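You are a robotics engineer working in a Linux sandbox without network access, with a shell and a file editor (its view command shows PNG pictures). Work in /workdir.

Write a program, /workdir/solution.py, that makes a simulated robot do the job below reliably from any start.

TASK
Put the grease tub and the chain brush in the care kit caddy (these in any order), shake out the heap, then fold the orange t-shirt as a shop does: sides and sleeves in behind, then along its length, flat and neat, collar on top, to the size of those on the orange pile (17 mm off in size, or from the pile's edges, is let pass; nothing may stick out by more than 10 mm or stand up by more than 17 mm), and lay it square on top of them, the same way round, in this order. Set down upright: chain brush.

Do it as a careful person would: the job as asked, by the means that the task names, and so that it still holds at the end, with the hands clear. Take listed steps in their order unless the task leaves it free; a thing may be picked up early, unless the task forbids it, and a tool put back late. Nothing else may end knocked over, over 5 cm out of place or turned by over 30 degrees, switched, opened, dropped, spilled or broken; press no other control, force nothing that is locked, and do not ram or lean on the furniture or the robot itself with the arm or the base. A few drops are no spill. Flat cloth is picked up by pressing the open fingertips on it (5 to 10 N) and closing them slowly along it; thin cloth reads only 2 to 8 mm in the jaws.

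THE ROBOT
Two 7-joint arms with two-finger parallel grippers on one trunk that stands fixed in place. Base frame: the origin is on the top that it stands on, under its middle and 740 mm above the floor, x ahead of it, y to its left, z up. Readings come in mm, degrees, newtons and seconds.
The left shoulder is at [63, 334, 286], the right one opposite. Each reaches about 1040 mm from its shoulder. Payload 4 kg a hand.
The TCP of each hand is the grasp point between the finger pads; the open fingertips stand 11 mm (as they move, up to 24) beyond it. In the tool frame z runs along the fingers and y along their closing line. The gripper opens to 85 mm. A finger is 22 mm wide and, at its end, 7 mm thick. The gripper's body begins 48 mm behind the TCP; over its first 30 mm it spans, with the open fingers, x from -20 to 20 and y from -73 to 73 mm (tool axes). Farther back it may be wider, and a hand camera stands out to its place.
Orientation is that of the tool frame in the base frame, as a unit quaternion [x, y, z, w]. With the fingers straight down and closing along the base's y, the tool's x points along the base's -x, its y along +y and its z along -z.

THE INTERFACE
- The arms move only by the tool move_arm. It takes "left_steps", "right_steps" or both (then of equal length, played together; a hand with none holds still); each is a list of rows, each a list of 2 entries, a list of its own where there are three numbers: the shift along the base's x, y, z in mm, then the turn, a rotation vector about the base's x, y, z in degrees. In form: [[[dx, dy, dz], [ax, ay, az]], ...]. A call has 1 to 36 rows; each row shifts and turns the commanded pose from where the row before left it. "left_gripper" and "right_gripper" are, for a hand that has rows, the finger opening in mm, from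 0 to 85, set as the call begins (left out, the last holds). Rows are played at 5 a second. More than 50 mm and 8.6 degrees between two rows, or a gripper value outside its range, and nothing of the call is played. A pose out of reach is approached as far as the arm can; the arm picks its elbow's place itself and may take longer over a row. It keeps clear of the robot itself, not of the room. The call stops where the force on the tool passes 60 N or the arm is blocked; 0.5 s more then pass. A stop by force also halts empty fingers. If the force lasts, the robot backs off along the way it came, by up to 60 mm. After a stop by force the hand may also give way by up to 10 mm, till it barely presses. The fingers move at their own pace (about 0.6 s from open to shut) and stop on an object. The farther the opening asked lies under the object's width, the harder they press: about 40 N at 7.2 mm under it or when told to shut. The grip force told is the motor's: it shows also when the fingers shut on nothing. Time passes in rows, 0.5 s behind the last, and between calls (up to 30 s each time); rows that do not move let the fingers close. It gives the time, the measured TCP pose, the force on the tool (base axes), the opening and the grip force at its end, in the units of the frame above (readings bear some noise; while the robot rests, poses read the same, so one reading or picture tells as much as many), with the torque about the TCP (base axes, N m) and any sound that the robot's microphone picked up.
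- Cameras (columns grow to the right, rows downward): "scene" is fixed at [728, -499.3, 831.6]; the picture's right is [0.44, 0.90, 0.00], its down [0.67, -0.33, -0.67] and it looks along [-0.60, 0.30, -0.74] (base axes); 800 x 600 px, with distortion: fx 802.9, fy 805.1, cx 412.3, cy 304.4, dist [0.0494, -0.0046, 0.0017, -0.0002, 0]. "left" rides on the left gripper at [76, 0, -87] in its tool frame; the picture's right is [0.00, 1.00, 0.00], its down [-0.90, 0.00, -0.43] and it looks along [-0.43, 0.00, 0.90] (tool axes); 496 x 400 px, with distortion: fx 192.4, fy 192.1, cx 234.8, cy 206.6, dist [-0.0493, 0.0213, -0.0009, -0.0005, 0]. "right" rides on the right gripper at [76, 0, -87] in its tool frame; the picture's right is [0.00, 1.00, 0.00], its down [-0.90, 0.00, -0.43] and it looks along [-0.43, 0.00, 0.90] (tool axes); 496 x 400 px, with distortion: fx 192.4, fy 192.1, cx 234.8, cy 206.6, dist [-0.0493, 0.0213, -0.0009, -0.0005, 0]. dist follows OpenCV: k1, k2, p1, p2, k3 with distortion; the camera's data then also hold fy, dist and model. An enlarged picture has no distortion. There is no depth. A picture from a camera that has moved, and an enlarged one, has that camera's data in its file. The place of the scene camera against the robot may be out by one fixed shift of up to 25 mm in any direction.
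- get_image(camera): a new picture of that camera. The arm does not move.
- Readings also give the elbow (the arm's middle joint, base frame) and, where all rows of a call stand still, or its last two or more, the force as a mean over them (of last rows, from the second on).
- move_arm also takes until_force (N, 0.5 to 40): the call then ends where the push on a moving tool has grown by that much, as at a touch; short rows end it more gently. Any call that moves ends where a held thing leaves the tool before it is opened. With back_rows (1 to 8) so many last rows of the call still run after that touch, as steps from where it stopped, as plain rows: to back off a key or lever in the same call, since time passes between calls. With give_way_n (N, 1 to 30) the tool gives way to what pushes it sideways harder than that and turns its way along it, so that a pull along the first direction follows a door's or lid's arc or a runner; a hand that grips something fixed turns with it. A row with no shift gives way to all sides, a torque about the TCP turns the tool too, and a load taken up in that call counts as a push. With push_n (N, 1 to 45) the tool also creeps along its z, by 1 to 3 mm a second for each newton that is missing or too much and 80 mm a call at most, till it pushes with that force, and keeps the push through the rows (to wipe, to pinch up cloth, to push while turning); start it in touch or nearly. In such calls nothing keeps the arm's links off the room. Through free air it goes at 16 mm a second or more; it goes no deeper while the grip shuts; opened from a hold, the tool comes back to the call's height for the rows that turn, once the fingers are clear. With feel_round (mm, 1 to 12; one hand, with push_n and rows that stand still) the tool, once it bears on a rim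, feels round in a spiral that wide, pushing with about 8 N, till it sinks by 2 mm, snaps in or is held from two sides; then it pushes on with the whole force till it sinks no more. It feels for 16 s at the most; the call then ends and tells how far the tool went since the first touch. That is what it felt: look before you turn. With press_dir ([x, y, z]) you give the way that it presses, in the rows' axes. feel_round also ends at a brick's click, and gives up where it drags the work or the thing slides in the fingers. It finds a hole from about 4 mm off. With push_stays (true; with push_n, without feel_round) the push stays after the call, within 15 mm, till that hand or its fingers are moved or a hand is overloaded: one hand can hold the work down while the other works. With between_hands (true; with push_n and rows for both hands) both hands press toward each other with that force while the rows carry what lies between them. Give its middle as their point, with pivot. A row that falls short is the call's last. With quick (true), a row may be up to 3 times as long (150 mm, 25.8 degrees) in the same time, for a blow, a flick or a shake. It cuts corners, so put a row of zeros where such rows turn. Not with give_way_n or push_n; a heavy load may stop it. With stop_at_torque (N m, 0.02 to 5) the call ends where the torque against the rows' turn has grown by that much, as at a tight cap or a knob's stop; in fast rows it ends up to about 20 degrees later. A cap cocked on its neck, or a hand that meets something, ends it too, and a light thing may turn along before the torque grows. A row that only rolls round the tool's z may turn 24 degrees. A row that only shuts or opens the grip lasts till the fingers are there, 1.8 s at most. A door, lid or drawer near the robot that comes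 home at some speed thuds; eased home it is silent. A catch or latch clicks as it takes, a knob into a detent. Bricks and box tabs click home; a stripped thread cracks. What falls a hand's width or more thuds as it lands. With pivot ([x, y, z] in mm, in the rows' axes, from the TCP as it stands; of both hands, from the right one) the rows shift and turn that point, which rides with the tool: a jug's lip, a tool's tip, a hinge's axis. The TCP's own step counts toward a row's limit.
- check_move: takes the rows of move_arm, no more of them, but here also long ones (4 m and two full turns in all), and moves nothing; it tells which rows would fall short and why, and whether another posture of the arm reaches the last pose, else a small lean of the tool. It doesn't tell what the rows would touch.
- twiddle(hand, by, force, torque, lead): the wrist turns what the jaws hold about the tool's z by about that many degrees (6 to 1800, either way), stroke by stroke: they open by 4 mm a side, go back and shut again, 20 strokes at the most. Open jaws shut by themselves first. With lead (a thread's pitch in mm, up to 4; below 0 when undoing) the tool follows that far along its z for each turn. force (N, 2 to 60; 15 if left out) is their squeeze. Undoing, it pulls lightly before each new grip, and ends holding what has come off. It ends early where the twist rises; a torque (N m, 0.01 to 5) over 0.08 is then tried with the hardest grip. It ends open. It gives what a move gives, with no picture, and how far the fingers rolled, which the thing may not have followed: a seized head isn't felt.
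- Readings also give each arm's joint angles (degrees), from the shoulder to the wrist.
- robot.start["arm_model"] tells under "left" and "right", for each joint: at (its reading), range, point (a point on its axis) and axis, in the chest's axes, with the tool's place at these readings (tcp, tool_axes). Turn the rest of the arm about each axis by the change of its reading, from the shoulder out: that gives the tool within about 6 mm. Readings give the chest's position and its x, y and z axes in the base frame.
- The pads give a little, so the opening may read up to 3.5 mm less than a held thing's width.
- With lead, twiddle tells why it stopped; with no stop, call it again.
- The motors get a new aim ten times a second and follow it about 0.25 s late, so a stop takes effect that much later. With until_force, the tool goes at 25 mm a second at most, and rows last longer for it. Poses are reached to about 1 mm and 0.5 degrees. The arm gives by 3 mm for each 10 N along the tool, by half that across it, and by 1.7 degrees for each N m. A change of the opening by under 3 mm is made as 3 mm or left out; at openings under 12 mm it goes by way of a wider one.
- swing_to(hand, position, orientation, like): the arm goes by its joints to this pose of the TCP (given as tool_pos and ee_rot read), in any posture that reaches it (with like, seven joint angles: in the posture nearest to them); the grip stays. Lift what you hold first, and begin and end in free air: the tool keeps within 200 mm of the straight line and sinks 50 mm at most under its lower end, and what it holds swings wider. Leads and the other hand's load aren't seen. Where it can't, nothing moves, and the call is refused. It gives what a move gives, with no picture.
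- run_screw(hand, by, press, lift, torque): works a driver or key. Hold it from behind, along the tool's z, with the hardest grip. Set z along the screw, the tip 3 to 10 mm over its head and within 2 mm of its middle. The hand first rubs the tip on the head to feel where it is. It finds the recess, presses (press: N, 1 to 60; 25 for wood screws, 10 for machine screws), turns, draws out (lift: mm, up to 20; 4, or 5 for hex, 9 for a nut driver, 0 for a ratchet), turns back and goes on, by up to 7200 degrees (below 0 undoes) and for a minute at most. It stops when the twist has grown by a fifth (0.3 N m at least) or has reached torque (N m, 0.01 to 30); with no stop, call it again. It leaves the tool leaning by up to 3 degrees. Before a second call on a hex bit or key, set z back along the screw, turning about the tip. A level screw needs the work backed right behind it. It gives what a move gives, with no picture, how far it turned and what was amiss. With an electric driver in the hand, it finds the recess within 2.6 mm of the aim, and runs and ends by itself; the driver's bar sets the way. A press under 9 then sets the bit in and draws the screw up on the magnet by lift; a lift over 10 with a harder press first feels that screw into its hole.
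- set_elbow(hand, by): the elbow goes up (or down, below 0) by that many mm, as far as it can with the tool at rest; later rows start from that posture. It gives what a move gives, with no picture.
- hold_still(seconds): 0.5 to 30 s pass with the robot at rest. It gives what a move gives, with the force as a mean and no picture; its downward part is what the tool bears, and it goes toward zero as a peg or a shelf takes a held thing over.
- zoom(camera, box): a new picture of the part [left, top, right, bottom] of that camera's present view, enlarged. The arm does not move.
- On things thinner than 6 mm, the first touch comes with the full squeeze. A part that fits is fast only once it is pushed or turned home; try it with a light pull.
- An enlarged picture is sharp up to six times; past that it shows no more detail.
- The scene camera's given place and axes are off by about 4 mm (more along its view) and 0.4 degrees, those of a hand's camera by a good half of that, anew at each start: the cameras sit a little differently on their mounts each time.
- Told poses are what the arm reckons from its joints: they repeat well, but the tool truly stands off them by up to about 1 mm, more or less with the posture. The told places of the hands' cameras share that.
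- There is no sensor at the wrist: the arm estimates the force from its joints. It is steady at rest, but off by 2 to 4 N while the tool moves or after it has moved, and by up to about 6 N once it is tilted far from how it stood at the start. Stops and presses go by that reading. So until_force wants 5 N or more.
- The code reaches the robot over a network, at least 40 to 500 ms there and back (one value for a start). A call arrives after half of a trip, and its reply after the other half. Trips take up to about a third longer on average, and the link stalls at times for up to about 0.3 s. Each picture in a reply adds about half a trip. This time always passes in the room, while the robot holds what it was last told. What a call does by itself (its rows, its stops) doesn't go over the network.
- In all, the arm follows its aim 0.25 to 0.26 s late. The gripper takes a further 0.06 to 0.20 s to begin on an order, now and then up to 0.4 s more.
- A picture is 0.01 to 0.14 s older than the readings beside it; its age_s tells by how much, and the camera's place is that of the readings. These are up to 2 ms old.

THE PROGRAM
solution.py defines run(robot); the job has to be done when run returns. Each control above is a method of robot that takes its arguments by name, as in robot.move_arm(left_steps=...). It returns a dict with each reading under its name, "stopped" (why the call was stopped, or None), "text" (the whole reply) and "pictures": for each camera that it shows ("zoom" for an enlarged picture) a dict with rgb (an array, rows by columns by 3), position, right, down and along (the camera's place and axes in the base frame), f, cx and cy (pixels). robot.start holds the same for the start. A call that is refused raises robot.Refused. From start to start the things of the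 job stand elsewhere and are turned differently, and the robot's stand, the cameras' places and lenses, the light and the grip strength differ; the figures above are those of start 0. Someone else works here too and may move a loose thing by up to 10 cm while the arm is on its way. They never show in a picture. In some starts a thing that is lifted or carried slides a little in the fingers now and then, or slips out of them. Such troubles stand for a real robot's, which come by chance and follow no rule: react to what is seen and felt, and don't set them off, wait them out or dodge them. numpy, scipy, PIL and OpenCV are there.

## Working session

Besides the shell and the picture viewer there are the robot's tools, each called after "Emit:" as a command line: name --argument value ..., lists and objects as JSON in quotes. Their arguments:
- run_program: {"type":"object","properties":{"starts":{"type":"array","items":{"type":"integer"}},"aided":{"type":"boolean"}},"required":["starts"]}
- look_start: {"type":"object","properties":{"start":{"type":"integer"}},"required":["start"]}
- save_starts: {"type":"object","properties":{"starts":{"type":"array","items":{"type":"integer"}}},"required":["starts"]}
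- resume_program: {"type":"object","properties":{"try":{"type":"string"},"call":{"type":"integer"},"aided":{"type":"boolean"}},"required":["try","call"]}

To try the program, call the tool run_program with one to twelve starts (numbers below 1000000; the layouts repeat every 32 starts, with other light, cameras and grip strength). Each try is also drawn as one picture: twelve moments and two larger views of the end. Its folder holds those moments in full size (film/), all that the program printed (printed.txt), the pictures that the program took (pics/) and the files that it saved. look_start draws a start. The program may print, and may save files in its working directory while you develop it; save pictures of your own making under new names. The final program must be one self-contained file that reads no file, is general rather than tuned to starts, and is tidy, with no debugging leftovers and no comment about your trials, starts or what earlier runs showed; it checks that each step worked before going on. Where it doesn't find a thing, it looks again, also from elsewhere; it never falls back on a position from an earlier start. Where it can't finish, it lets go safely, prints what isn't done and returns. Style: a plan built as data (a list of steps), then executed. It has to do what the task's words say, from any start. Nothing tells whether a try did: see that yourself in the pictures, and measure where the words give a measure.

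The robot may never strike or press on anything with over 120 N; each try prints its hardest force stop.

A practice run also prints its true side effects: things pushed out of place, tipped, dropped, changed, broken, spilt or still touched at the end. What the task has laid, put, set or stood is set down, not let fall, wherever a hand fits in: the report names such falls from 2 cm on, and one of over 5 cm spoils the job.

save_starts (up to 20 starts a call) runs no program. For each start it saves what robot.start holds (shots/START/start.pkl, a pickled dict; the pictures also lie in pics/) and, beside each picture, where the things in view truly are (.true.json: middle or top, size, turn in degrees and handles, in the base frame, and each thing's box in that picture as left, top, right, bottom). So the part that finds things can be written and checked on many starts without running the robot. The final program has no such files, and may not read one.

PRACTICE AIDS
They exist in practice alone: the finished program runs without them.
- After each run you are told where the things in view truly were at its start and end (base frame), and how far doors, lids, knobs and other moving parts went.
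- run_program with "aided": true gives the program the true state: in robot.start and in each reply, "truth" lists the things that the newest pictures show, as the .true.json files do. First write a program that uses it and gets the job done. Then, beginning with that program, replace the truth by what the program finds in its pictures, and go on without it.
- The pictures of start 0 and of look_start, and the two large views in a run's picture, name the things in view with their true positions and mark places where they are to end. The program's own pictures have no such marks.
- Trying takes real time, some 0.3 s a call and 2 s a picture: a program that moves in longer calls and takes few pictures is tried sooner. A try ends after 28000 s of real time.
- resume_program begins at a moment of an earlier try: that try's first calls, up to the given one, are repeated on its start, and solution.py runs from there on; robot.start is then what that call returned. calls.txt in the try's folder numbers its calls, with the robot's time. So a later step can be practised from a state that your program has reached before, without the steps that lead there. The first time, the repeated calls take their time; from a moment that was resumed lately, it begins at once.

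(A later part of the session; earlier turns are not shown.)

```bash
cd /workdir; cut -c1-170 runs/029_start0/log.txt | grep -v "pic"; grep  "TIGHT\|>\|TROUBLE\|hover" runs/029*/log.txt | cut -c10-170
```

```text
#1 l 10 r  2 t3.4 [40, 199, 380, -80, 0, 0] e0.7 F [0, 0, -1] gap 40.5  sw-4 q7 65 
#2 r 33 r  4 t10.6 [490, -77, 359, 90, 0, 0] e1.8 F [2, -1, 0] gap 85.1  sw-4 q7 57 
#5 r  8 r  4 t14.8 [356, 4, 103, 60, -4, -7] e0.2 F [1, 1, 1] gap 60.0  sw-3 q7 -9 
hover grease tub [350.  -5.  24.  60.  -4.  -7.] [1.9 1.5]
#7 r  3 r  1 t16.3 [352, -4, 24, 60, -4, -7] e0.1 F [0, -1, 3] gap 60.0  sw-4 q7 -13 TIGHT {'things': (4, 3)}
#8 r  3 r  3 t18.2 [352, -4, 24, 60, -4, -7] e0.3 F [0, -1, 3] gap 40.1  sw-4 q7 -13 TIGHT {'things': (4, 0)}
#9 r  9 r  3 t20.6 [525, -77, 58, 60, -4, -7] e0.6 F [-1, 0, 1] gap 40.1  sw-2 q7 21 TIGHT {'things': (4, 0)}
   > stopped in row 7 (right hand): the force on the tool changed by as much as was asked; the commanded pose now lies on the row's line, as far along as the tool got
#10 r  7 r  3 t22.8 [524, -77, 28, 60, -4, -7] e4.5 F [-1, 0, 4] gap 40.1 {'until_force': 7} sw-2 q7 19 
#11 r  2 r  1 t24.0 [525, -77, 28, 60, -4, -7] e1.3 F [-2, 1, 2] gap 60.0  sw-2 q7 19 
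#12 r  3 r  1 t25.2 [533, -63, 137, 60, -4, -7] e1.5 F [1, 1, 2] gap 60.0  sw-2 q7 23 
#13 r  7 r  1 t27.3 [490, -79, 359, 90, 1, 0] e0.7 F [3, 0, 0] gap 60.0  sw2 q7 64 
TROUBLE the grease tub is not in the caddy
#16 r  2 r  2 t29.2 [490, -78, 359, 90, 0, 0] e0.4 F [3, -1, -1] gap 60.0  sw2 q7 63 
#17 r  2 r  2 t30.2 [490, -78, 439, 90, 0, 0] e0.6 F [0, 1, 0] gap 59.7  sw2 q7 63 
#18 r  3 r  1 t31.4 [491, -79, 359, 90, 0, 0] e1.1 F [1, -1, 2] gap 60.0  sw1 q7 63 
#21 r  8 r  4 t35.6 [520, -77, 92, 90, 0, 0] e0.8 F [1, 0, 1] gap 60.0  sw-1 q7 62 
hover grease tub [520. -77.  12.  90.   0.   0.] [ 1.  -2.3]
#23 r  3 r  2 t37.0 [522, -79, 12, 90, 0, 0] e0.4 F [0, 1, 2] gap 60.0  sw-2 q7 60 
#24 r  3 r  1 t38.7 [522, -79, 12, 90, 0, 0] e0.3 F [-1, 1, 1] gap 40.1  sw-2 q7 60 
#25 r  4 r  1 t40.1 [526, -76, 46, 90, 0, 0] e0.8 F [1, -1, 0] gap 40.1  sw-2 q7 60 
#26 r  7 r  2 t42.1 [527, -77, 12, 90, 0, 0] e0.8 F [0, 0, 0] gap 40.1 {'until_force': 7} sw-2 q7 59 
#27 r  2 r  1 t43.3 [527, -77, 12, 90, 0, 0] e0.8 F [0, 0, 1] gap 60.0  sw-2 q7 59 
#28 r  3 r  1 t44.7 [527, -77, 123, 90, 0, 0] e1.1 F [1, 1, 0] gap 60.0  sw-1 q7 63 
#29 r  7 r  1 t46.7 [490, -79, 359, 90, 1, 0] e0.6 F [1, 0, -2] gap 60.0  sw2 q7 64 
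TROUBLE the grease tub is not in the caddy
#32 r  2 r  1 t48.5 [490, -78, 359, 90, 0, 0] e0.8 F [1, 0, 0] gap 60.0  sw2 q7 64 
#33 r  2 r  1 t49.5 [491, -79, 439, 90, 0, 0] e0.9 F [1, 1, 0] gap 60.0  sw2 q7 64 
#34 r  3 r  1 t50.8 [489, -78, 359, 90, 0, 0] e0.9 F [2, 0, 1] gap 60.0  sw2 q7 64 
#37 r  8 r  4 t54.9 [524, -76, 92, 90, 0, 0] e0.4 F [1, 0, 2] gap 60.0  sw-1 q7 63 
hover grease tub [523. -76.  12.  90.   0.   0.] [ 1.3 -1.6]
#39 r  3 r  1 t56.3 [525, -78, 12, 90, 0, 0] e0.1 F [0, 0, 2] gap 60.0  sw-1 q7 61 
#40 r  3 r  1 t57.9 [525, -78, 12, 90, 0, 0] e0.2 F [0, 0, 1] gap 40.1  sw-1 q7 61 
#41 r  4 r  1 t59.4 [526, -77, 46, 90, 0, 0] e0.6 F [0, -1, 0] gap 40.1  sw-2 q7 61 
#42 r  7 r  2 t61.4 [527, -76, 12, 90, 0, 0] e1.2 F [-1, 0, 2] gap 40.1 {'until_force': 7} sw-1 q7 60 
#43 r  2 r  1 t62.6 [527, -76, 12, 90, 0, 0] e1.2 F [0, 1, 1] gap 60.0  sw-1 q7 60 
#44 r  3 r  1 t63.8 [526, -76, 122, 90, 0, 0] e0.7 F [0, -1, -1] gap 60.0  sw-1 q7 63 
#45 r  7 r  2 t65.8 [490, -79, 359, 90, 0, 0] e0.4 F [1, 0, -1] gap 60.0  sw2 q7 64 
TROUBLE the grease tub is not in the caddy
#48 r  2 r  1 t67.6 [491, -78, 359, 90, 0, 0] e1.0 F [1, 0, 0] gap 60.0  sw2 q7 64 
#49 r  2 r  1 t68.6 [490, -79, 439, 90, 0, 0] e0.3 F [-1, 0, 0] gap 60.0  sw2 q7 63 
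#50 r  3 r  1 t69.9 [489, -78, 359, 90, 0, 0] e0.7 F [0, 0, 3] gap 60.0  sw2 q7 64 
#53 r 27 r  4 t77.1 [359, -63, 86, -95, -6, -23] e1.5 F [2, 4, 3] gap 40.1  sw47 q7 -105 TIGHT {'other arm': (1, 27)}
hover chain brush [351. -93.  12. -95.  -6. -23.] [ 3.3 -3.6]
#55 r  3 r  1 t78.5 [354, -97, 11, -95, -7, -23] e0.8 F [0, 3, 3] gap 40.1  sw45 q7 -90 TIGHT {'other arm': (2, 0)}
#56 r  3 r  1 t80.6 [354, -97, 12, -95, -6, -23] e0.4 F [0, 2, 3] gap 19.9  sw45 q7 -90 
#57 r  7 r  2 t82.6 [471, -142, 45, -95, -7, -23] e1.4 F [-1, 2, 2] gap 19.9  sw46 q7 -79 
   > stopped in row 6 (right hand): the force on the tool changed by as much as was asked; the commanded pose now lies on the row's line, as far along as the tool got
#58 r  7 r  2 t84.5 [471, -142, 23, -95, -7, -23] e10.6 F [2, 3, 2] gap 19.9 {'until_force': 7} sw45 q7 -77 
#59 r  2 r  1 t85.7 [471, -141, 24, -95, -7, -23] e1.9 F [2, 2, 3] gap 39.5  sw46 q7 -77 
#60 r  3 r  1 t86.9 [483, -99, 124, -95, -6, -23] e2.0 F [0, 1, 0] gap 39.5  sw49 q7 -90 
#61 r 27 r  3 t93.0 [490, -78, 359, 90, 0, 0] e0.8 F [0, -1, -3] gap 39.5  sw12 q7 73 
#62 swing right [-60. -11. -32. 100.  -6.  89.  73.] [-16. -10.   1. 101.   0.  88.  62.] 95.7 [ 0.3  0.5  0.1 -0.2  0.   0.1]  gap 39.5
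start0/log.txt:hover grease tub [350.  -5.  24.  60.  -4.  -7.] [1.9 1.5]
start0/log.txt:#7 r  3 r  1 t16.3 [352, -4, 24, 60, -4, -7] e0.1 F [0, -1, 3] gap 60.0  sw-4 q7 -13 TIGHT {'things': (4, 3)}
start0/log.txt:#8 r  3 r  3 t18.2 [352, -4, 24, 60, -4, -7] e0.3 F [0, -1, 3] gap 40.1  sw-4 q7 -13 TIGHT {'things': (4, 0)}
start0/log.txt:#9 r  9 r  3 t20.6 [525, -77, 58, 60, -4, -7] e0.6 F [-1, 0, 1] gap 40.1  sw-2 q7 21 TIGHT {'things': (4, 0)}
start0/log.txt:   > stopped in row 7 (right hand): the force on the tool changed by as much as was asked; the commanded pose now lies on the row's line, as far a
start0/log.txt:TROUBLE the grease tub is not in the caddy
start0/log.txt:hover grease tub [520. -77.  12.  90.   0.   0.] [ 1.  -2.3]
start0/log.txt:TROUBLE the grease tub is not in the caddy
start0/log.txt:hover grease tub [523. -76.  12.  90.   0.   0.] [ 1.3 -1.6]
start0/log.txt:TROUBLE the grease tub is not in the caddy
start0/log.txt:#53 r 27 r  4 t77.1 [359, -63, 86, -95, -6, -23] e1.5 F [2, 4, 3] gap 40.1  sw47 q7 -105 TIGHT {'other arm': (1, 27)}
start0/log.txt:hover chain brush [351. -93.  12. -95.  -6. -23.] [ 3.3 -3.6]
start0/log.txt:#55 r  3 r  1 t78.5 [354, -97, 11, -95, -7, -23] e0.8 F [0, 3, 3] gap 40.1  sw45 q7 -90 TIGHT {'other arm': (2, 0)}
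start0/log.txt:   > stopped in row 6 (right hand): the force on the tool changed by as much as was asked; the commanded pose now lies on the row's line, as far a
start1/log.txt:hover grease tub [505.  -2.  12.  90.   0.   4.] [-0.6 -2.1]
start1/log.txt:   > stopped in row 7 (right hand): the force on the tool changed by as much as was asked; the commanded pose now lies on the row's line, as far a
start1/log.txt:hover chain brush [510. -90.  12.  74.   0.   0.] [-1.5 -1.4]
start1/log.txt:TROUBLE the chain brush is not in the jaws
start1/log.txt:#20 r  2 r  3 t44.5 [508, -92, 15, 74, 0, 0] e2.7 F [0, 1, 6] gap 63.7  sw4 q7 77 TIGHT {'things': (6, 0)}
start1/log.txt:#21 r  2 r  1 t46.3 [509, -92, 92, 74, 0, 0] e0.4 F [0, 0, 0] gap 60.7  sw6 q7 64 TIGHT {'things': (8, 0)}
start1/log.txt:hover chain brush [522. -74.  24.  74.   0.   0.] [-1.6 -1.7]
start1/log.txt:   > stopped in row 7 (right hand): the force on the tool changed by as much as was asked; the commanded pose now lies on the row's line, as far a
start13/log.txt:hover grease tub [406. -19.  12.  60.  -4.  -7.] [2.2 1.4]
start13/log.txt:#7 r  3 r  1 t16.2 [408, -17, 12, 60, -4, -7] e0.7 F [0, 0, 1] gap 59.8  sw-4 q7 -5 TIGHT {'things': (9, 3)}
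start13/log.txt:   > stopped in row 7 (right hand): the force on the tool changed by as much as was asked; the commanded pose now lies on the row's line, as far 
start13/log.txt:hover chain brush [423. -88.  24.  92.  -0. -18.] [ 2.  -0.5]
start13/log.txt:#18 r  3 r  1 t33.9 [424, -89, 24, 92, 0, -18] e1.2 F [1, 0, 1] gap 39.5  sw-9 q7 -1 TIGHT {'things': (4, 3)}
start13/log.txt:   > stopped in row 7 (right hand): the force on the tool changed by as much as was asked; the commanded pose now lies on the row's line, as far 
start17/log.txt:hover grease tub [511.  -9.  12. 150.  -7.   4.] [ 0.2 -2.6]
start17/log.txt:   > stopped in row 7 (right hand): the force on the tool changed by as much as was asked; the commanded pose now lies on the row's line, as far 
start17/log.txt:hover chain brush [507. -94.  12.  63.   0.   0.] [-1.1 -0.2]
start17/log.txt:   > stopped in row 7 (right hand): the force on the tool changed by as much as was asked; the commanded pose now lies on the row's line, as far 
start2/log.txt:hover grease tub [419. -10.  12. 165. -13.   3.] [-0.2 -0.4]
start2/log.txt:TROUBLE the grease tub is not in the jaws
start2/log.txt:hover grease tub [388. -12.  12.  45.  -7.  -4.] [0.5 0.1]
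start2/log.txt:   > stopped in row 7 (right hand): the force on the tool changed by as much as was asked; the commanded pose now lies on the row's line, as far a
start2/log.txt:hover chain brush [386. -87.  12. -98.  -6. -23.] [ 0.2 -0.8]
start2/log.txt:   > stopped in row 7 (right hand): the force on the tool changed by as much as was asked; the commanded pose now lies on the row's line, as far a
start24/log.txt:hover grease tub [408.  -4.  18.  60.  -2.  -3.] [ 0.2 -1.7]
start24/log.txt:   > stopped in row 7 (right hand): the force on the tool changed by as much as was asked; the commanded pose now lies on the row's line, as far 
start24/log.txt:hover chain brush [429. -82.  24.  83.  -0. -18.] [ 1.  -0.9]
start24/log.txt:#18 r  3 r  1 t32.7 [430, -84, 24, 83, 0, -18] e0.7 F [0, 0, 1] gap 39.7  sw-7 q7 -6 TIGHT {'things': (5, 3)}
start24/log.txt:   > stopped in row 7 (right hand): the force on the tool changed by as much as was asked; the commanded pose now lies on the row's line, as far 
start29/log.txt:hover grease tub [417. -12.  12. 150. -16.   9.] [-1.1  0.6]
start29/log.txt:   > stopped in row 7 (right hand): the force on the tool changed by as much as was asked; the commanded pose now lies on the row's line, as far 
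start29/log.txt:hover chain brush [386. -91.  12.  14. -23.  -6.] [ 1.1 -2.3]
start29/log.txt:   > stopped in row 7 (right hand): the force on the tool changed by as much as was asked; the commanded pose now lies on the row's line, as far 
start31/log.txt:hover grease tub [416.  -8.  12. 150.  -3.  -2.] [1.4 1.6]
start31/log.txt:#7 r  3 r  1 t18.0 [417, -6, 12, 150, -4, -2] e0.6 F [-1, 0, 0] gap 60.1  sw0 q7 112 TIGHT {'things': (8, 3)}
start31/log.txt:#8 r  3 r  1 t19.8 [417, -6, 13, 150, -4, -2] e0.8 F [-1, 0, 0] gap 41.2  sw0 q7 112 TIGHT {'things': (8, 0)}
start31/log.txt:#9 r  8 r  2 t22.2 [577, -79, 46, 150, -4, -2] e0.3 F [-1, 0, 0] gap 41.2  sw4 q7 137 TIGHT {'things': (8, 0)}
start31/log.txt:   > stopped in row 7 (right hand): the force on the tool changed by as much as was asked; the commanded pose now lies on the row's line, as far 
start31/log.txt:hover chain brush [413. -86.  12. -83.  -0. -18.] [0.9 1.9]
start31/log.txt:TROUBLE the chain brush is not in the jaws
start31/log.txt:#20 r  2 r  1 t43.8 [413, -84, 12, -83, 0, -18] e0.6 F [-2, -1, 0] gap 60.3  sw-3 q7 -171 TIGHT {'things': (3, 0)}
start31/log.txt:#21 r  2 r  1 t45.0 [414, -60, 88, -82, 0, -18] e0.7 F [-3, -1, 0] gap 60.3  sw-5 q7 -160 TIGHT {'things': (3, 0)}
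start31/log.txt:hover chain brush [375.  -9.  12. 108.  -0.  -8.] [1.7 0.8]
start31/log.txt:#27 r  3 r  1 t57.2 [377, -8, 12, 108, 0, -8] e0.5 F [-2, -1, 1] gap 40.5  sw-2 q7 27 TIGHT {'things': (4, 3)}
start31/log.txt:#28 r  3 r  2 t59.0 [378, -8, 12, 109, 0, -8] e0.7 F [-2, -1, 2] gap 19.6  sw-2 q7 27 TIGHT {'things': (4, 0)}
start31/log.txt:#29 r  9 r  2 t61.8 [524, -144, 45, 109, 0, -8] e0.9 F [-3, 0, 0] gap 19.6  sw-1 q7 67 TIGHT {'things': (4, 0)}
start31/log.txt:   > stopped in row 7 (right hand): the force on the tool changed by as much as was asked; the commanded pose now lies on the row's line, as far 
start5/log.txt:hover grease tub [402. -16.  12.  60.  -4.  -7.] [ 0.6 -0.5]
start5/log.txt:#7 r  3 r  1 t14.7 [403, -17, 12, 60, -4, -7] e0.4 F [-1, 2, -1] gap 60.1  sw3 q7 17 TIGHT {'things': (8, 3)}
start5/log.txt:#8 r  3 r  2 t16.2 [402, -17, 13, 60, -4, -7] e0.6 F [0, 1, -2] gap 40.5  sw3 q7 17 TIGHT {'things': (8, 0)}
start5/log.txt:#9 r  9 r  2 t18.6 [576, -81, 46, 60, -4, -7] e0.5 F [0, 1, -3] gap 40.5  sw6 q7 40 TIGHT {'things': (8, 0)}
start5/log.txt:   > stopped in row 7 (right hand): the force on the tool changed by as much as was asked; the commanded pose now lies on the row's line, as far a
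start5/log.txt:hover chain brush [423. -94.  24.  92.  -0. -18.] [ 2.1 -1.5]
start5/log.txt:#18 r  3 r  1 t29.6 [425, -96, 25, 91, 0, -18] e1.3 F [0, 0, 0] gap 40.0  sw-2 q7 10 TIGHT {'things': (5, 3)}
start5/log.txt:   > stopped in row 7 (right hand): the force on the tool changed by as much as was asked; the commanded pose now lies on the row's line, as far a
start6/log.txt:hover grease tub [405.  -9.  24.  60.  -2.  -3.] [-2.3 -0. ]
start6/log.txt:TROUBLE the grease tub is not in the jaws
start6/log.txt:hover grease tub [393. -36.  12. 105.   5. -17.] [-1.7  1.8]
start6/log.txt:   > stopped in row 11 (right hand): the force on the tool changed by as much as was asked; the commanded pose now lies on the row's line, as far 
start6/log.txt:hover chain brush [421. -87.  12.  73.  -5. -17.] [-1.5 -1.1]
start6/log.txt:   > stopped in row 7 (right hand): the force on the tool changed by as much as was asked; the commanded pose now lies on the row's line, as far a
```

```bash
cd /workdir && wc -l src/*.py ex*.py && cat build.sh && cat src/a_geometry.py src/b_arms.py
```

```text
  215 src/a_geometry.py
  180 src/b_arms.py
  155 src/c_vision.py
   91 src/d_handling.py
   49 src/e_shirt.py
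  202 src/f_kit.py
   62 src/z_dev.py
  138 ex.py
   65 ex2.py
   31 ex3.py
   16 ex4.py
   22 ex5.py
   57 ex6.py
   38 ex7.py
   16 ex8.py
   22 ex9.py
   99 ex_open.py
   55 ex_unfold.py
   37 exc.py
   39 exlib.py
 1589 total
#!/bin/bash
cd /workdir; cat src/[a-y]_*.py src/z_dev.py "$@" > solution.py; python3 -c "import ast;ast.parse(open('solution.py').read())"; date
import cv2
import numpy as np
from scipy import ndimage
from scipy.optimize import least_squares
from scipy.spatial.transform import Rotation

# ---------------------------------------------------------------------------------------------
# Geometry. Work is done in the bench frame: u along the wall, v toward the wall, z up (mm).
# A hand's pose is [u, v, z, yaw, lean u, lean v]: the place of its shut fingertips, the direction
# of its camera's side, and the tilt (degrees) toward which its fingers point.
# ---------------------------------------------------------------------------------------------
BENCH = Rotation.from_euler("z", -45, degrees=True).as_matrix()
WALL = 450.0
HANDS = ("left", "right")
FOOT = {"left": (BENCH.T @ [60, 330, 0])[:2], "right": (BENCH.T @ [60, -330, 0])[:2]}
SHOULDER_Z, UPPER_ARM, FOREARM, WRIST_TO_TIP, TCP_TO_TIP = 286.0, 421.0, 314.0, 334.0, 24.0
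POST = np.array([[0, 0, 0, 0, 0, 35, 48], [-78, -78, 118, 44, 44, 102, 30], [-6, -6, 120, -150, -150, 940, 20]], float)


class Trouble(Exception):
    """A step did not go as planned."""


def other(hand):
    return "right" if hand == "left" else "left"


def norm(a):
    return np.linalg.norm(a, axis=-1)


def unit(a):
    a = np.asarray(a, float)
    return a / np.maximum(norm(a), 1e-9)[..., None]


def heading(d):
    return np.degrees(np.arctan2(d[1], d[0]))


def toward(angle):
    return np.array([np.cos(np.radians(angle)), np.sin(np.radians(angle))])


def left_of(d):
    return np.array([-d[1], d[0]])


def wrap(angle):
    return (angle + 180) % 360 - 180


def moved(q, by=(0, 0), up=0.0):
    shifted = np.array(q, float)
    shifted[:3] += [by[0], by[1], up]
    return shifted


def tool_axes(q):
    """The tool's axes (as columns) in the bench frame, for one pose or many."""
    q = np.asarray(q, float)
    zero = np.zeros_like(q[..., 0])
    tilt = Rotation.from_rotvec(np.stack([q[..., 5], -q[..., 4], zero], -1), degrees=True)
    turn = Rotation.from_rotvec(np.stack([zero, zero, q[..., 3]], -1), degrees=True)
    return (tilt * turn).as_matrix() * [1, -1, -1]


def pose_from_reading(position, quaternion):
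    axes = BENCH.T @ Rotation.from_quat(quaternion).as_matrix()
    lean = unit(axes[:2, 2]) * np.degrees(np.arccos(np.clip(-axes[2, 2], -1, 1)))
    upright = Rotation.from_rotvec([-lean[1], lean[0], 0], degrees=True).as_matrix() @ axes
    return np.array([*(BENCH.T @ position + TCP_TO_TIP * axes[:, 2]), heading(upright[:, 0]), *lean])


def in_range(hand, xy, yaw):
    """The same direction, counted so that the wrist's end stop is not crossed."""
    outward = heading(np.asarray(xy[:2]) - FOOT[hand])
    return outward + wrap(yaw - outward)


def upright_rod(xy, height, radius):
    """An obstacle, given like all others by two ends and a radius."""
    return [xy[0], xy[1], 0, xy[0], xy[1], max(height - 0.6 * radius, 1), radius]


class Chain:
    """An arm's joints: tells how the elbow will swing while the tool follows a path."""

    def __init__(self, hand, model):
        chest = np.array([0, 0, SHOULDER_Z])
        self.hand = hand
        self.zero = np.array(model["at"])
        self.points = (np.array(model["point"]) + chest) @ BENCH
        self.axes = unit(model["axis"]) @ BENCH
        self.tool = BENCH.T @ np.array(model["tool_axes"]).T
        self.tip = (np.array(model["tcp"]) + chest) @ BENCH + TCP_TO_TIP * self.tool[:, 2]

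    def place(self, joints):
        turns = Rotation.from_rotvec(self.axes * (joints - self.zero)[:, None], degrees=True).as_matrix()
        turned, shift, points, axes = np.eye(3), np.zeros(3), [], []
        for point, axis, turn in zip(self.points, self.axes, turns):
            points.append(turned @ point + shift)
            axes.append(turned @ axis)
            shift = shift + turned @ (point - turn @ point)
            turned = turned @ turn
        return turned @ self.tip + shift, turned @ self.tool, np.array(points), np.array(axes)

    def swivel(self, joints):
        """The elbow's angle from upright, about the line from the shoulder to the wrist."""
        points = self.place(joints)[2]
        line, elbow = unit(points[5] - points[1]), points[3] - points[1]
        upward = unit([0, 0, 1] - line * line[2])
        return np.arctan2(elbow @ np.cross(upward, line), elbow @ upward)

    def nearer(self, joints, q, free=1.0):
        """Joint angles that bring the tool nearer to a pose, with the least change."""
        tip, tool, points, axes = self.place(joints)
        jacobian = np.vstack([np.cross(axes, tip - points).T / 1000, axes.T]) * free
        error = [*(q[:3] - tip) / 1000, *Rotation.from_matrix(tool_axes(q) @ tool.T).as_rotvec()]
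        return joints + np.degrees(jacobian.T @ np.linalg.solve(jacobian @ jacobian.T + 1e-5 * np.eye(6), error))

    def follow(self, joints, start, poses):
        """The joint angles at each pose of a path."""
        result = []
        for before, after in zip([start, *poses], poses):
            for q in np.linspace(before, after, 4)[1:]:
                joints = self.nearer(joints, q)
            result.append(joints)
        return np.array(result)

    def posture(self, q):
        """The joint angles for a pose in which the elbow stands over the arm's line."""
        wrist = q[:3] - WRIST_TO_TIP * tool_axes(q)[:, 2] - [*FOOT[self.hand], SHOULDER_Z]
        span, outward, sense = norm(wrist), heading(wrist), -1 if self.hand == "left" else 1
        bend = np.degrees(np.arccos(np.clip((span ** 2 - UPPER_ARM ** 2 - FOREARM ** 2) / (2 * UPPER_ARM * FOREARM), -1, 1)))
        lift = np.degrees(np.arccos(wrist[2] / span)) - heading([UPPER_ARM, 0] + FOREARM * toward(bend))
        turn = sense * (outward - 45)
        reached = np.clip(turn, -165, 165)
        joints = np.array([reached, lift, reached - turn, bend, 0, 180 - lift - bend, sense * (q[3] - outward)])
        for _ in range(5):
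            joints = self.nearer(joints, q, np.arange(7) != 2)
        return joints


def hand_balls(opening):
    """Balls [x, y, z, radius] that cover a hand, in tool axes from its fingertips."""
    half = opening / 2
    balls = [[x, side * y, z, radius] for side in (1, -1) for x, y, z, radius in
             ((6, half + 3, -6, 6), (-6, half + 3, -6, 6), (0, half + 3, -24, 12), (0, half + 10, -46, 17))]
    balls += [[0, side * (0.3 * half + 40), -86, 21] for side in (1, -1)]
    balls += [[0, 0, -99, 40], [0, 0, -144, 45], [0, 0, -199, 45], [0, 0, -264, 45], [0, 0, -334, 58],
              [76, 0, -121, 20], [65, 28, -194, 24], [65, -28, -194, 24], [-52, 0, -134, 24]]
    return np.array(balls, float)


def arm_balls(hand, q, opening, swivel):
    """Balls [poses, balls, 4] that cover hand and arm, and the room that the joints have left."""
    q = np.atleast_2d(q)
    axes, own = tool_axes(q), hand_balls(opening)
    centres = q[:, None, :3] + np.einsum("nij,bj->nbi", axes, own[:, :3])
    shoulder = np.array([*FOOT[hand], SHOULDER_Z])
    wrist = q[:, :3] - WRIST_TO_TIP * axes[:, :, 2]
    span, line = norm(wrist - shoulder), unit(wrist - shoulder)
    along = np.clip((UPPER_ARM ** 2 - FOREARM ** 2 + span ** 2) / (2 * span), 0, UPPER_ARM)
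    upward = unit([0, 0, 1] - line * line[:, 2:])
    swivel = np.reshape(swivel, (-1, 1))
    outward = np.cos(swivel) * upward + np.sin(swivel) * np.cross(upward, line)
    elbow = shoulder + line * along[:, None] + outward * np.sqrt(UPPER_ARM ** 2 - along ** 2)[:, None]
    share = np.array([0.25, 0.5, 0.75, 1.0])[None, :, None]
    forearm = wrist[:, None] + share * (elbow - wrist)[:, None]
    upper = shoulder + (share - 0.25) * (elbow - shoulder)[:, None]
    centres = np.concatenate([centres, forearm, upper], 1)
    radii = np.broadcast_to(np.concatenate([own[:, 3], [45, 45, 48, 64, 66, 50, 50, 52]])[:, None], (*centres.shape[:2], 1))
    bend = np.degrees(np.arccos(np.clip(np.sum(unit(wrist - elbow) * axes[:, :, 2], 1), -1, 1)))
    offset = wrist[:, :2] - FOOT[hand]
    twist = np.abs(q[:, 3] - heading(offset.T))
    slack = np.min([span - 238, 732 - span, norm(offset) - 130, 3 * (117 - bend), 3 * (175 - twist)], 0)
    return np.concatenate([centres, radii], 2), slack


def gap_to_rods(balls, rods):
    gap = np.full(len(balls), np.inf)
    for rod in rods:
        offset, along = balls[..., :3] - rod[:3], rod[3:6] - rod[:3]
        nearest = np.clip(offset @ along / (along @ along), 0, 1)[..., None] * along
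        gap = np.minimum(gap, (norm(offset - nearest) - balls[..., 3]).min(1) - rod[6])
    return gap


def gap_between(balls, others):
    a, b = balls[..., :3], others[..., :3]
    squares = np.sum(a * a, -1)[..., None] + np.sum(b * b, -1)[..., None, :] - 2 * a @ np.swapaxes(b, -1, -2)
    return (np.sqrt(np.maximum(squares, 0)) - balls[..., 3:] - others[..., None, :, 3]).min((-1, -2))


def clearances(hand, q, opening, swivel, things, other_arm):
    """How far each pose keeps the arm from its limits and from all that it could touch."""
    balls, slack = arm_balls(hand, q, opening, swivel)
    gripper = balls[:, :len(hand_balls(opening))]
    column = np.array([upright_rod(FOOT[hand], 290, 50)])
    return {"joints": slack,
            "wall": (WALL - balls[..., 1] - balls[..., 3]).min(1),
            "bench": (gripper[:, 8:, 2] - gripper[:, 8:, 3]).min(1),
            "post": gap_to_rods(balls, POST),
            "itself": np.minimum(gap_to_rods(gripper, column), gap_between(gripper, balls[:, -4:])),
            "things": gap_to_rods(gripper, things),
            "other arm": gap_between(balls, other_arm)}


def block_rods(centre, angle, size, height):
    """Rods that fill a flat block whose length points along the angle."""
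    along, radius = toward(angle), height / 2
    ends = [centre + side * (size[1] / 2 - 0.6 * radius) * along for side in (1, -1)]
    offsets = np.linspace(-1, 1, 5) * (size[0] / 2 - 0.6 * radius)
    return [[*(ends[0] + k * left_of(along)), radius, *(ends[1] + k * left_of(along)), radius, radius + 3] for k in offsets]


# ---------------------------------------------------------------------------------------------
# Motion. A stop is [u, v, z, yaw]; the lean that keeps the arm clear is worked out here.
# ---------------------------------------------------------------------------------------------
LEANS = np.array([[0.0, 0.0]] + [tilt * toward(a) for tilt in (4, 8, 13, 18, 24, 30, 37, 45, 54)
                                 for a in np.arange(0, 360, 15 if tilt > 10 else 30)])
LEAN_CHANGE = norm(LEANS[:, None] - LEANS)
MARGINS = {"joints": 24, "wall": 11, "bench": 14, "post": 15, "itself": 24, "things": 12, "other arm": 24}
STEP, TURN = 46.0, 8.4


def with_leans(stop):
    return np.column_stack([np.tile(stop[:4], (len(LEANS), 1)), LEANS])


class Arms:
    """Moves both hands and keeps the newest readings."""

    def __init__(self, robot):
        self.robot = robot
        self.reading = dict(robot.start)
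        self.chain = {hand: Chain(hand, robot.start["arm_model"][hand]) for hand in HANDS}
        self.things = np.zeros((0, 7))
        self.aim = {}
        for hand in HANDS:
            q = self.measured(hand)
            expected = heading(q[:2] - FOOT[hand]) + self.joints(hand)[6] * (-1 if hand == "left" else 1)
            q[3] = expected + wrap(q[3] - expected)
            self.aim[hand] = q

    def measured(self, hand):
        q = pose_from_reading(self.reading[hand + "_tool_pos"], self.reading[hand + "_ee_rot"])
        if hand in self.aim:
            q[3] = self.aim[hand][3] + wrap(q[3] - self.aim[hand][3])
        return q

    def joints(self, hand):
        return np.array(self.reading[hand + "_joint angles"], float)

    def gap(self, hand):
        return self.reading[hand + "_finger_gap"]

    def force(self, hand):
        return BENCH.T @ self.reading[hand + "_force"]

    def plan(self, stops, opening=None, level=False, spacing=2 * STEP):
        """Poses through the stops, with the least lean that keeps both arms clear.
        With level, the last pose has both fingertips at one height."""
        count = max(len(places) for places in stops.values())
        paths = {hand: [self.aim[hand][:4]] for hand in HANDS}
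        for i in range(count):
            goals = {hand: stops[hand][min(i, len(stops[hand]) - 1)] if hand in stops else paths[hand][0] for hand in HANDS}
            moves = [np.array(goals[hand], float) - paths[hand][-1] for hand in HANDS]
            parts = int(np.ceil(max(max(norm(d[:3]) / spacing, abs(d[3]) / (3.8 * TURN), 1) for d in moves)))
            for hand in HANDS:
                paths[hand] += list(np.linspace(paths[hand][-1], goals[hand], parts + 1)[1:])
        count = len(paths["left"]) - 1
        poses = {hand: np.column_stack([paths[hand][1:], np.tile(self.aim[hand][4:] * (hand not in stops), (count, 1))])
                 for hand in HANDS}
        swivel = {hand: np.full(count, self.chain[hand].swivel(self.joints(hand))) for hand in HANDS}
        width = {hand: max(self.gap(hand), (opening or 0) * (hand in stops)) for hand in HANDS}
        for _ in range(2):
            for hand in stops:
                neighbour = arm_balls(other(hand), poses[other(hand)], width[other(hand)], swivel[other(hand)])[0]
                poses[hand] = self.lean_along(hand, poses[hand], width[hand], swivel[hand], neighbour, level)
                joints = self.chain[hand].follow(self.joints(hand), self.aim[hand], poses[hand])
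                swivel[hand] = np.array([self.chain[hand].swivel(angles) for angles in joints])
        return {hand: poses[hand] for hand in stops}

    def strain(self, hand, poses, opening, swivel, neighbour):
        """What speaks against each of some poses: its lean, and all that it comes too near to."""
        room = clearances(hand, poses, opening, swivel, self.things, neighbour)
        lack = np.array([np.maximum(1 - room[name] / margin, 0) for name, margin in MARGINS.items()])
        return 0.5 * norm(poses[:, 4:]) + np.sum(15 * lack + 70 * lack ** 2, 0)

    def other_arm(self, hand):
        hand = other(hand)
        return arm_balls(hand, self.aim[hand], self.gap(hand), self.chain[hand].swivel(self.joints(hand)))[0][0]

    def lean_along(self, hand, poses, opening, swivel, neighbour, level):
        """The cheapest sequence of leans along a path."""
        change = 0.4 * LEAN_CHANGE + 0.02 * LEAN_CHANGE ** 2
        first = norm(LEANS - self.aim[hand][4:])
        total, choices = 0.4 * first + 0.02 * first ** 2, []
        for i, q in enumerate(poses):
            cost = self.strain(hand, with_leans(q), opening, swivel[i], neighbour[i])
            if level and i == len(poses) - 1:
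                cost += 2.5 * np.abs(LEANS @ left_of(toward(q[3]))) + 0.5 * norm(LEANS)
            if i:
                choices.append(np.argmin(total + change, 1))
                total = np.min(total + change, 1)
            total = total + cost
        picked = [np.argmin(total)]
        for choice in reversed(choices):
            picked.append(choice[picked[-1]])
        return np.column_stack([poses[:, :4], LEANS[picked[::-1]]])

    def travel(self, stops, step=STEP, grip=None):
        """Takes one hand or both through their stops."""
        stops = {hand: np.atleast_2d(np.array(places, float)) for hand, places in stops.items()}
        self.go(self.plan(stops, grip, spacing=2 * step), step=step, grip=grip)

    def cut(self, paths, step):
        """Cuts the hands' paths into poses that lie one row apart."""
        poses = {hand: [self.aim[hand].copy()] for hand in paths}
        for hand in paths:
            if self.aim[hand][2] > 30 and not 0.5 < self.gap(hand) < 15:
                poses[hand][0][:3] += np.clip(self.measured(hand)[:3] - self.aim[hand][:3], -1.5, 1.5)
        for i in range(max(len(path) for path in paths.values())):
            goals = {hand: path[min(i, len(path) - 1)] for hand, path in paths.items()}
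            length = step[i] if np.ndim(step) else step
            moves = [goals[hand] - poses[hand][-1] for hand in paths]
            count = max(max(norm(d[:3]) / length, 1.02 * norm(d[3:]) / TURN, 1) for d in moves)
            for hand in paths:
                poses[hand] += list(np.linspace(poses[hand][-1], goals[hand], int(np.ceil(count - 0.01)) + 1)[1:])
        return {hand: np.array(chain) for hand, chain in poses.items()}

    def go(self, paths, step=STEP, grip=None, **options):
        """Takes the hands through their poses together. Tells whether a touch ended the move."""
        chains = self.cut({hand: np.atleast_2d(path) for hand, path in paths.items()}, step)
        count = len(next(iter(chains.values()))) - 1
        for first in range(0, count, 36):
            call = dict(options)
            for hand, chain in chains.items():
                part = chain[first:first + 37]
                axes = tool_axes(part)
                shifts = np.diff(part[:, :3] - TCP_TO_TIP * axes[:, :, 2], axis=0) @ BENCH.T
                turns = Rotation.from_matrix(BENCH @ axes[1:] @ np.swapaxes(BENCH @ axes[:-1], 1, 2))
                call[hand + "_steps"] = np.stack([shifts, turns.as_rotvec(degrees=True)], 1).tolist()
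                if grip is not None:
                    call[hand + "_gripper"] = float(grip)
                self.aim[hand] = part[-1].copy()
            before = {h: self.joints(h) for h in HANDS} #DEV
            reply = self.robot.move_arm(**call)
            self.reading.update(reply)
            trace_move(self, chains, first, reply, before, options) #DEV
            short = "out of reach" in reply["text"] and any(
                norm(self.measured(hand)[:3] - self.aim[hand][:3]) > 8 for hand in chains)
            if reply["stopped"] or short or "push_n" in options:
                for hand in chains:
                    self.aim[hand] = self.measured(hand)
                    self.aim[hand][2] -= 0.3 * max(self.force(hand)[2], 0)
            if reply["stopped"] and "as much as was asked" in reply["stopped"]:
                return True
            if reply["stopped"] and "left the tool" in reply["stopped"] and all(self.gap(hand) > 20 for hand in chains):
                rest = {hand: chain[np.argmin(norm(chain[:, :3] - self.aim[hand][:3])) + 1:] for hand, chain in chains.items()}
                return self.go({hand: [*part, chains[hand][-1]] for hand, part in rest.items()}, **options)
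            if reply["stopped"] or short:
                raise Trouble(reply["stopped"] or "a pose was out of reach")
        return False

    def grip(self, hands, opening, rows=2, **options):
        self.go({hand: [self.aim[hand]] * rows for hand in hands}, grip=opening, **options)

    def swing(self, hand, q):
        """Moves an arm by its joints to a pose in free air, with the elbow over the arm's line."""
        axes = BENCH @ tool_axes(q)
        joints = self.joints(hand) #DEV
        reply = self.robot.swing_to(hand=hand, position=(BENCH @ q[:3] - TCP_TO_TIP * axes[:, 2]).tolist(),
                                    orientation=Rotation.from_matrix(axes).as_quat().tolist(),
                                    like=self.chain[hand].posture(q).tolist())
        self.reading.update(reply)
        self.aim[hand] = np.array(q, float)
        DEV["calls"] = DEV.get("calls", 0) + 1; log("#%d swing" % DEV["calls"], hand, joints.round(), self.joints(hand).round(), self.reading["time_s"], np.round(self.measured(hand) - q, 1), reply["stopped"] or "", "gap", self.gap(hand)) #DEV
        self.aim[hand] = self.measured(hand)
        if reply["stopped"]:
            raise Trouble(reply["stopped"])

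    def untwist(self, hand, limit=15):
        if abs(np.degrees(self.chain[hand].swivel(self.joints(hand)))) > limit or abs(self.joints(hand)[2]) > 2 * limit:
            self.swing(hand, self.aim[hand])

    def look(self, camera, box=None):
        if box is None:
            reply = self.robot.get_image(camera=camera)
        else:
            reply = self.robot.zoom(camera=camera, box=[int(round(side)) for side in box])
        trace_picture(self, camera, box, reply) #DEV
        return View(reply["pictures"][camera if box is None else "zoom"])
```

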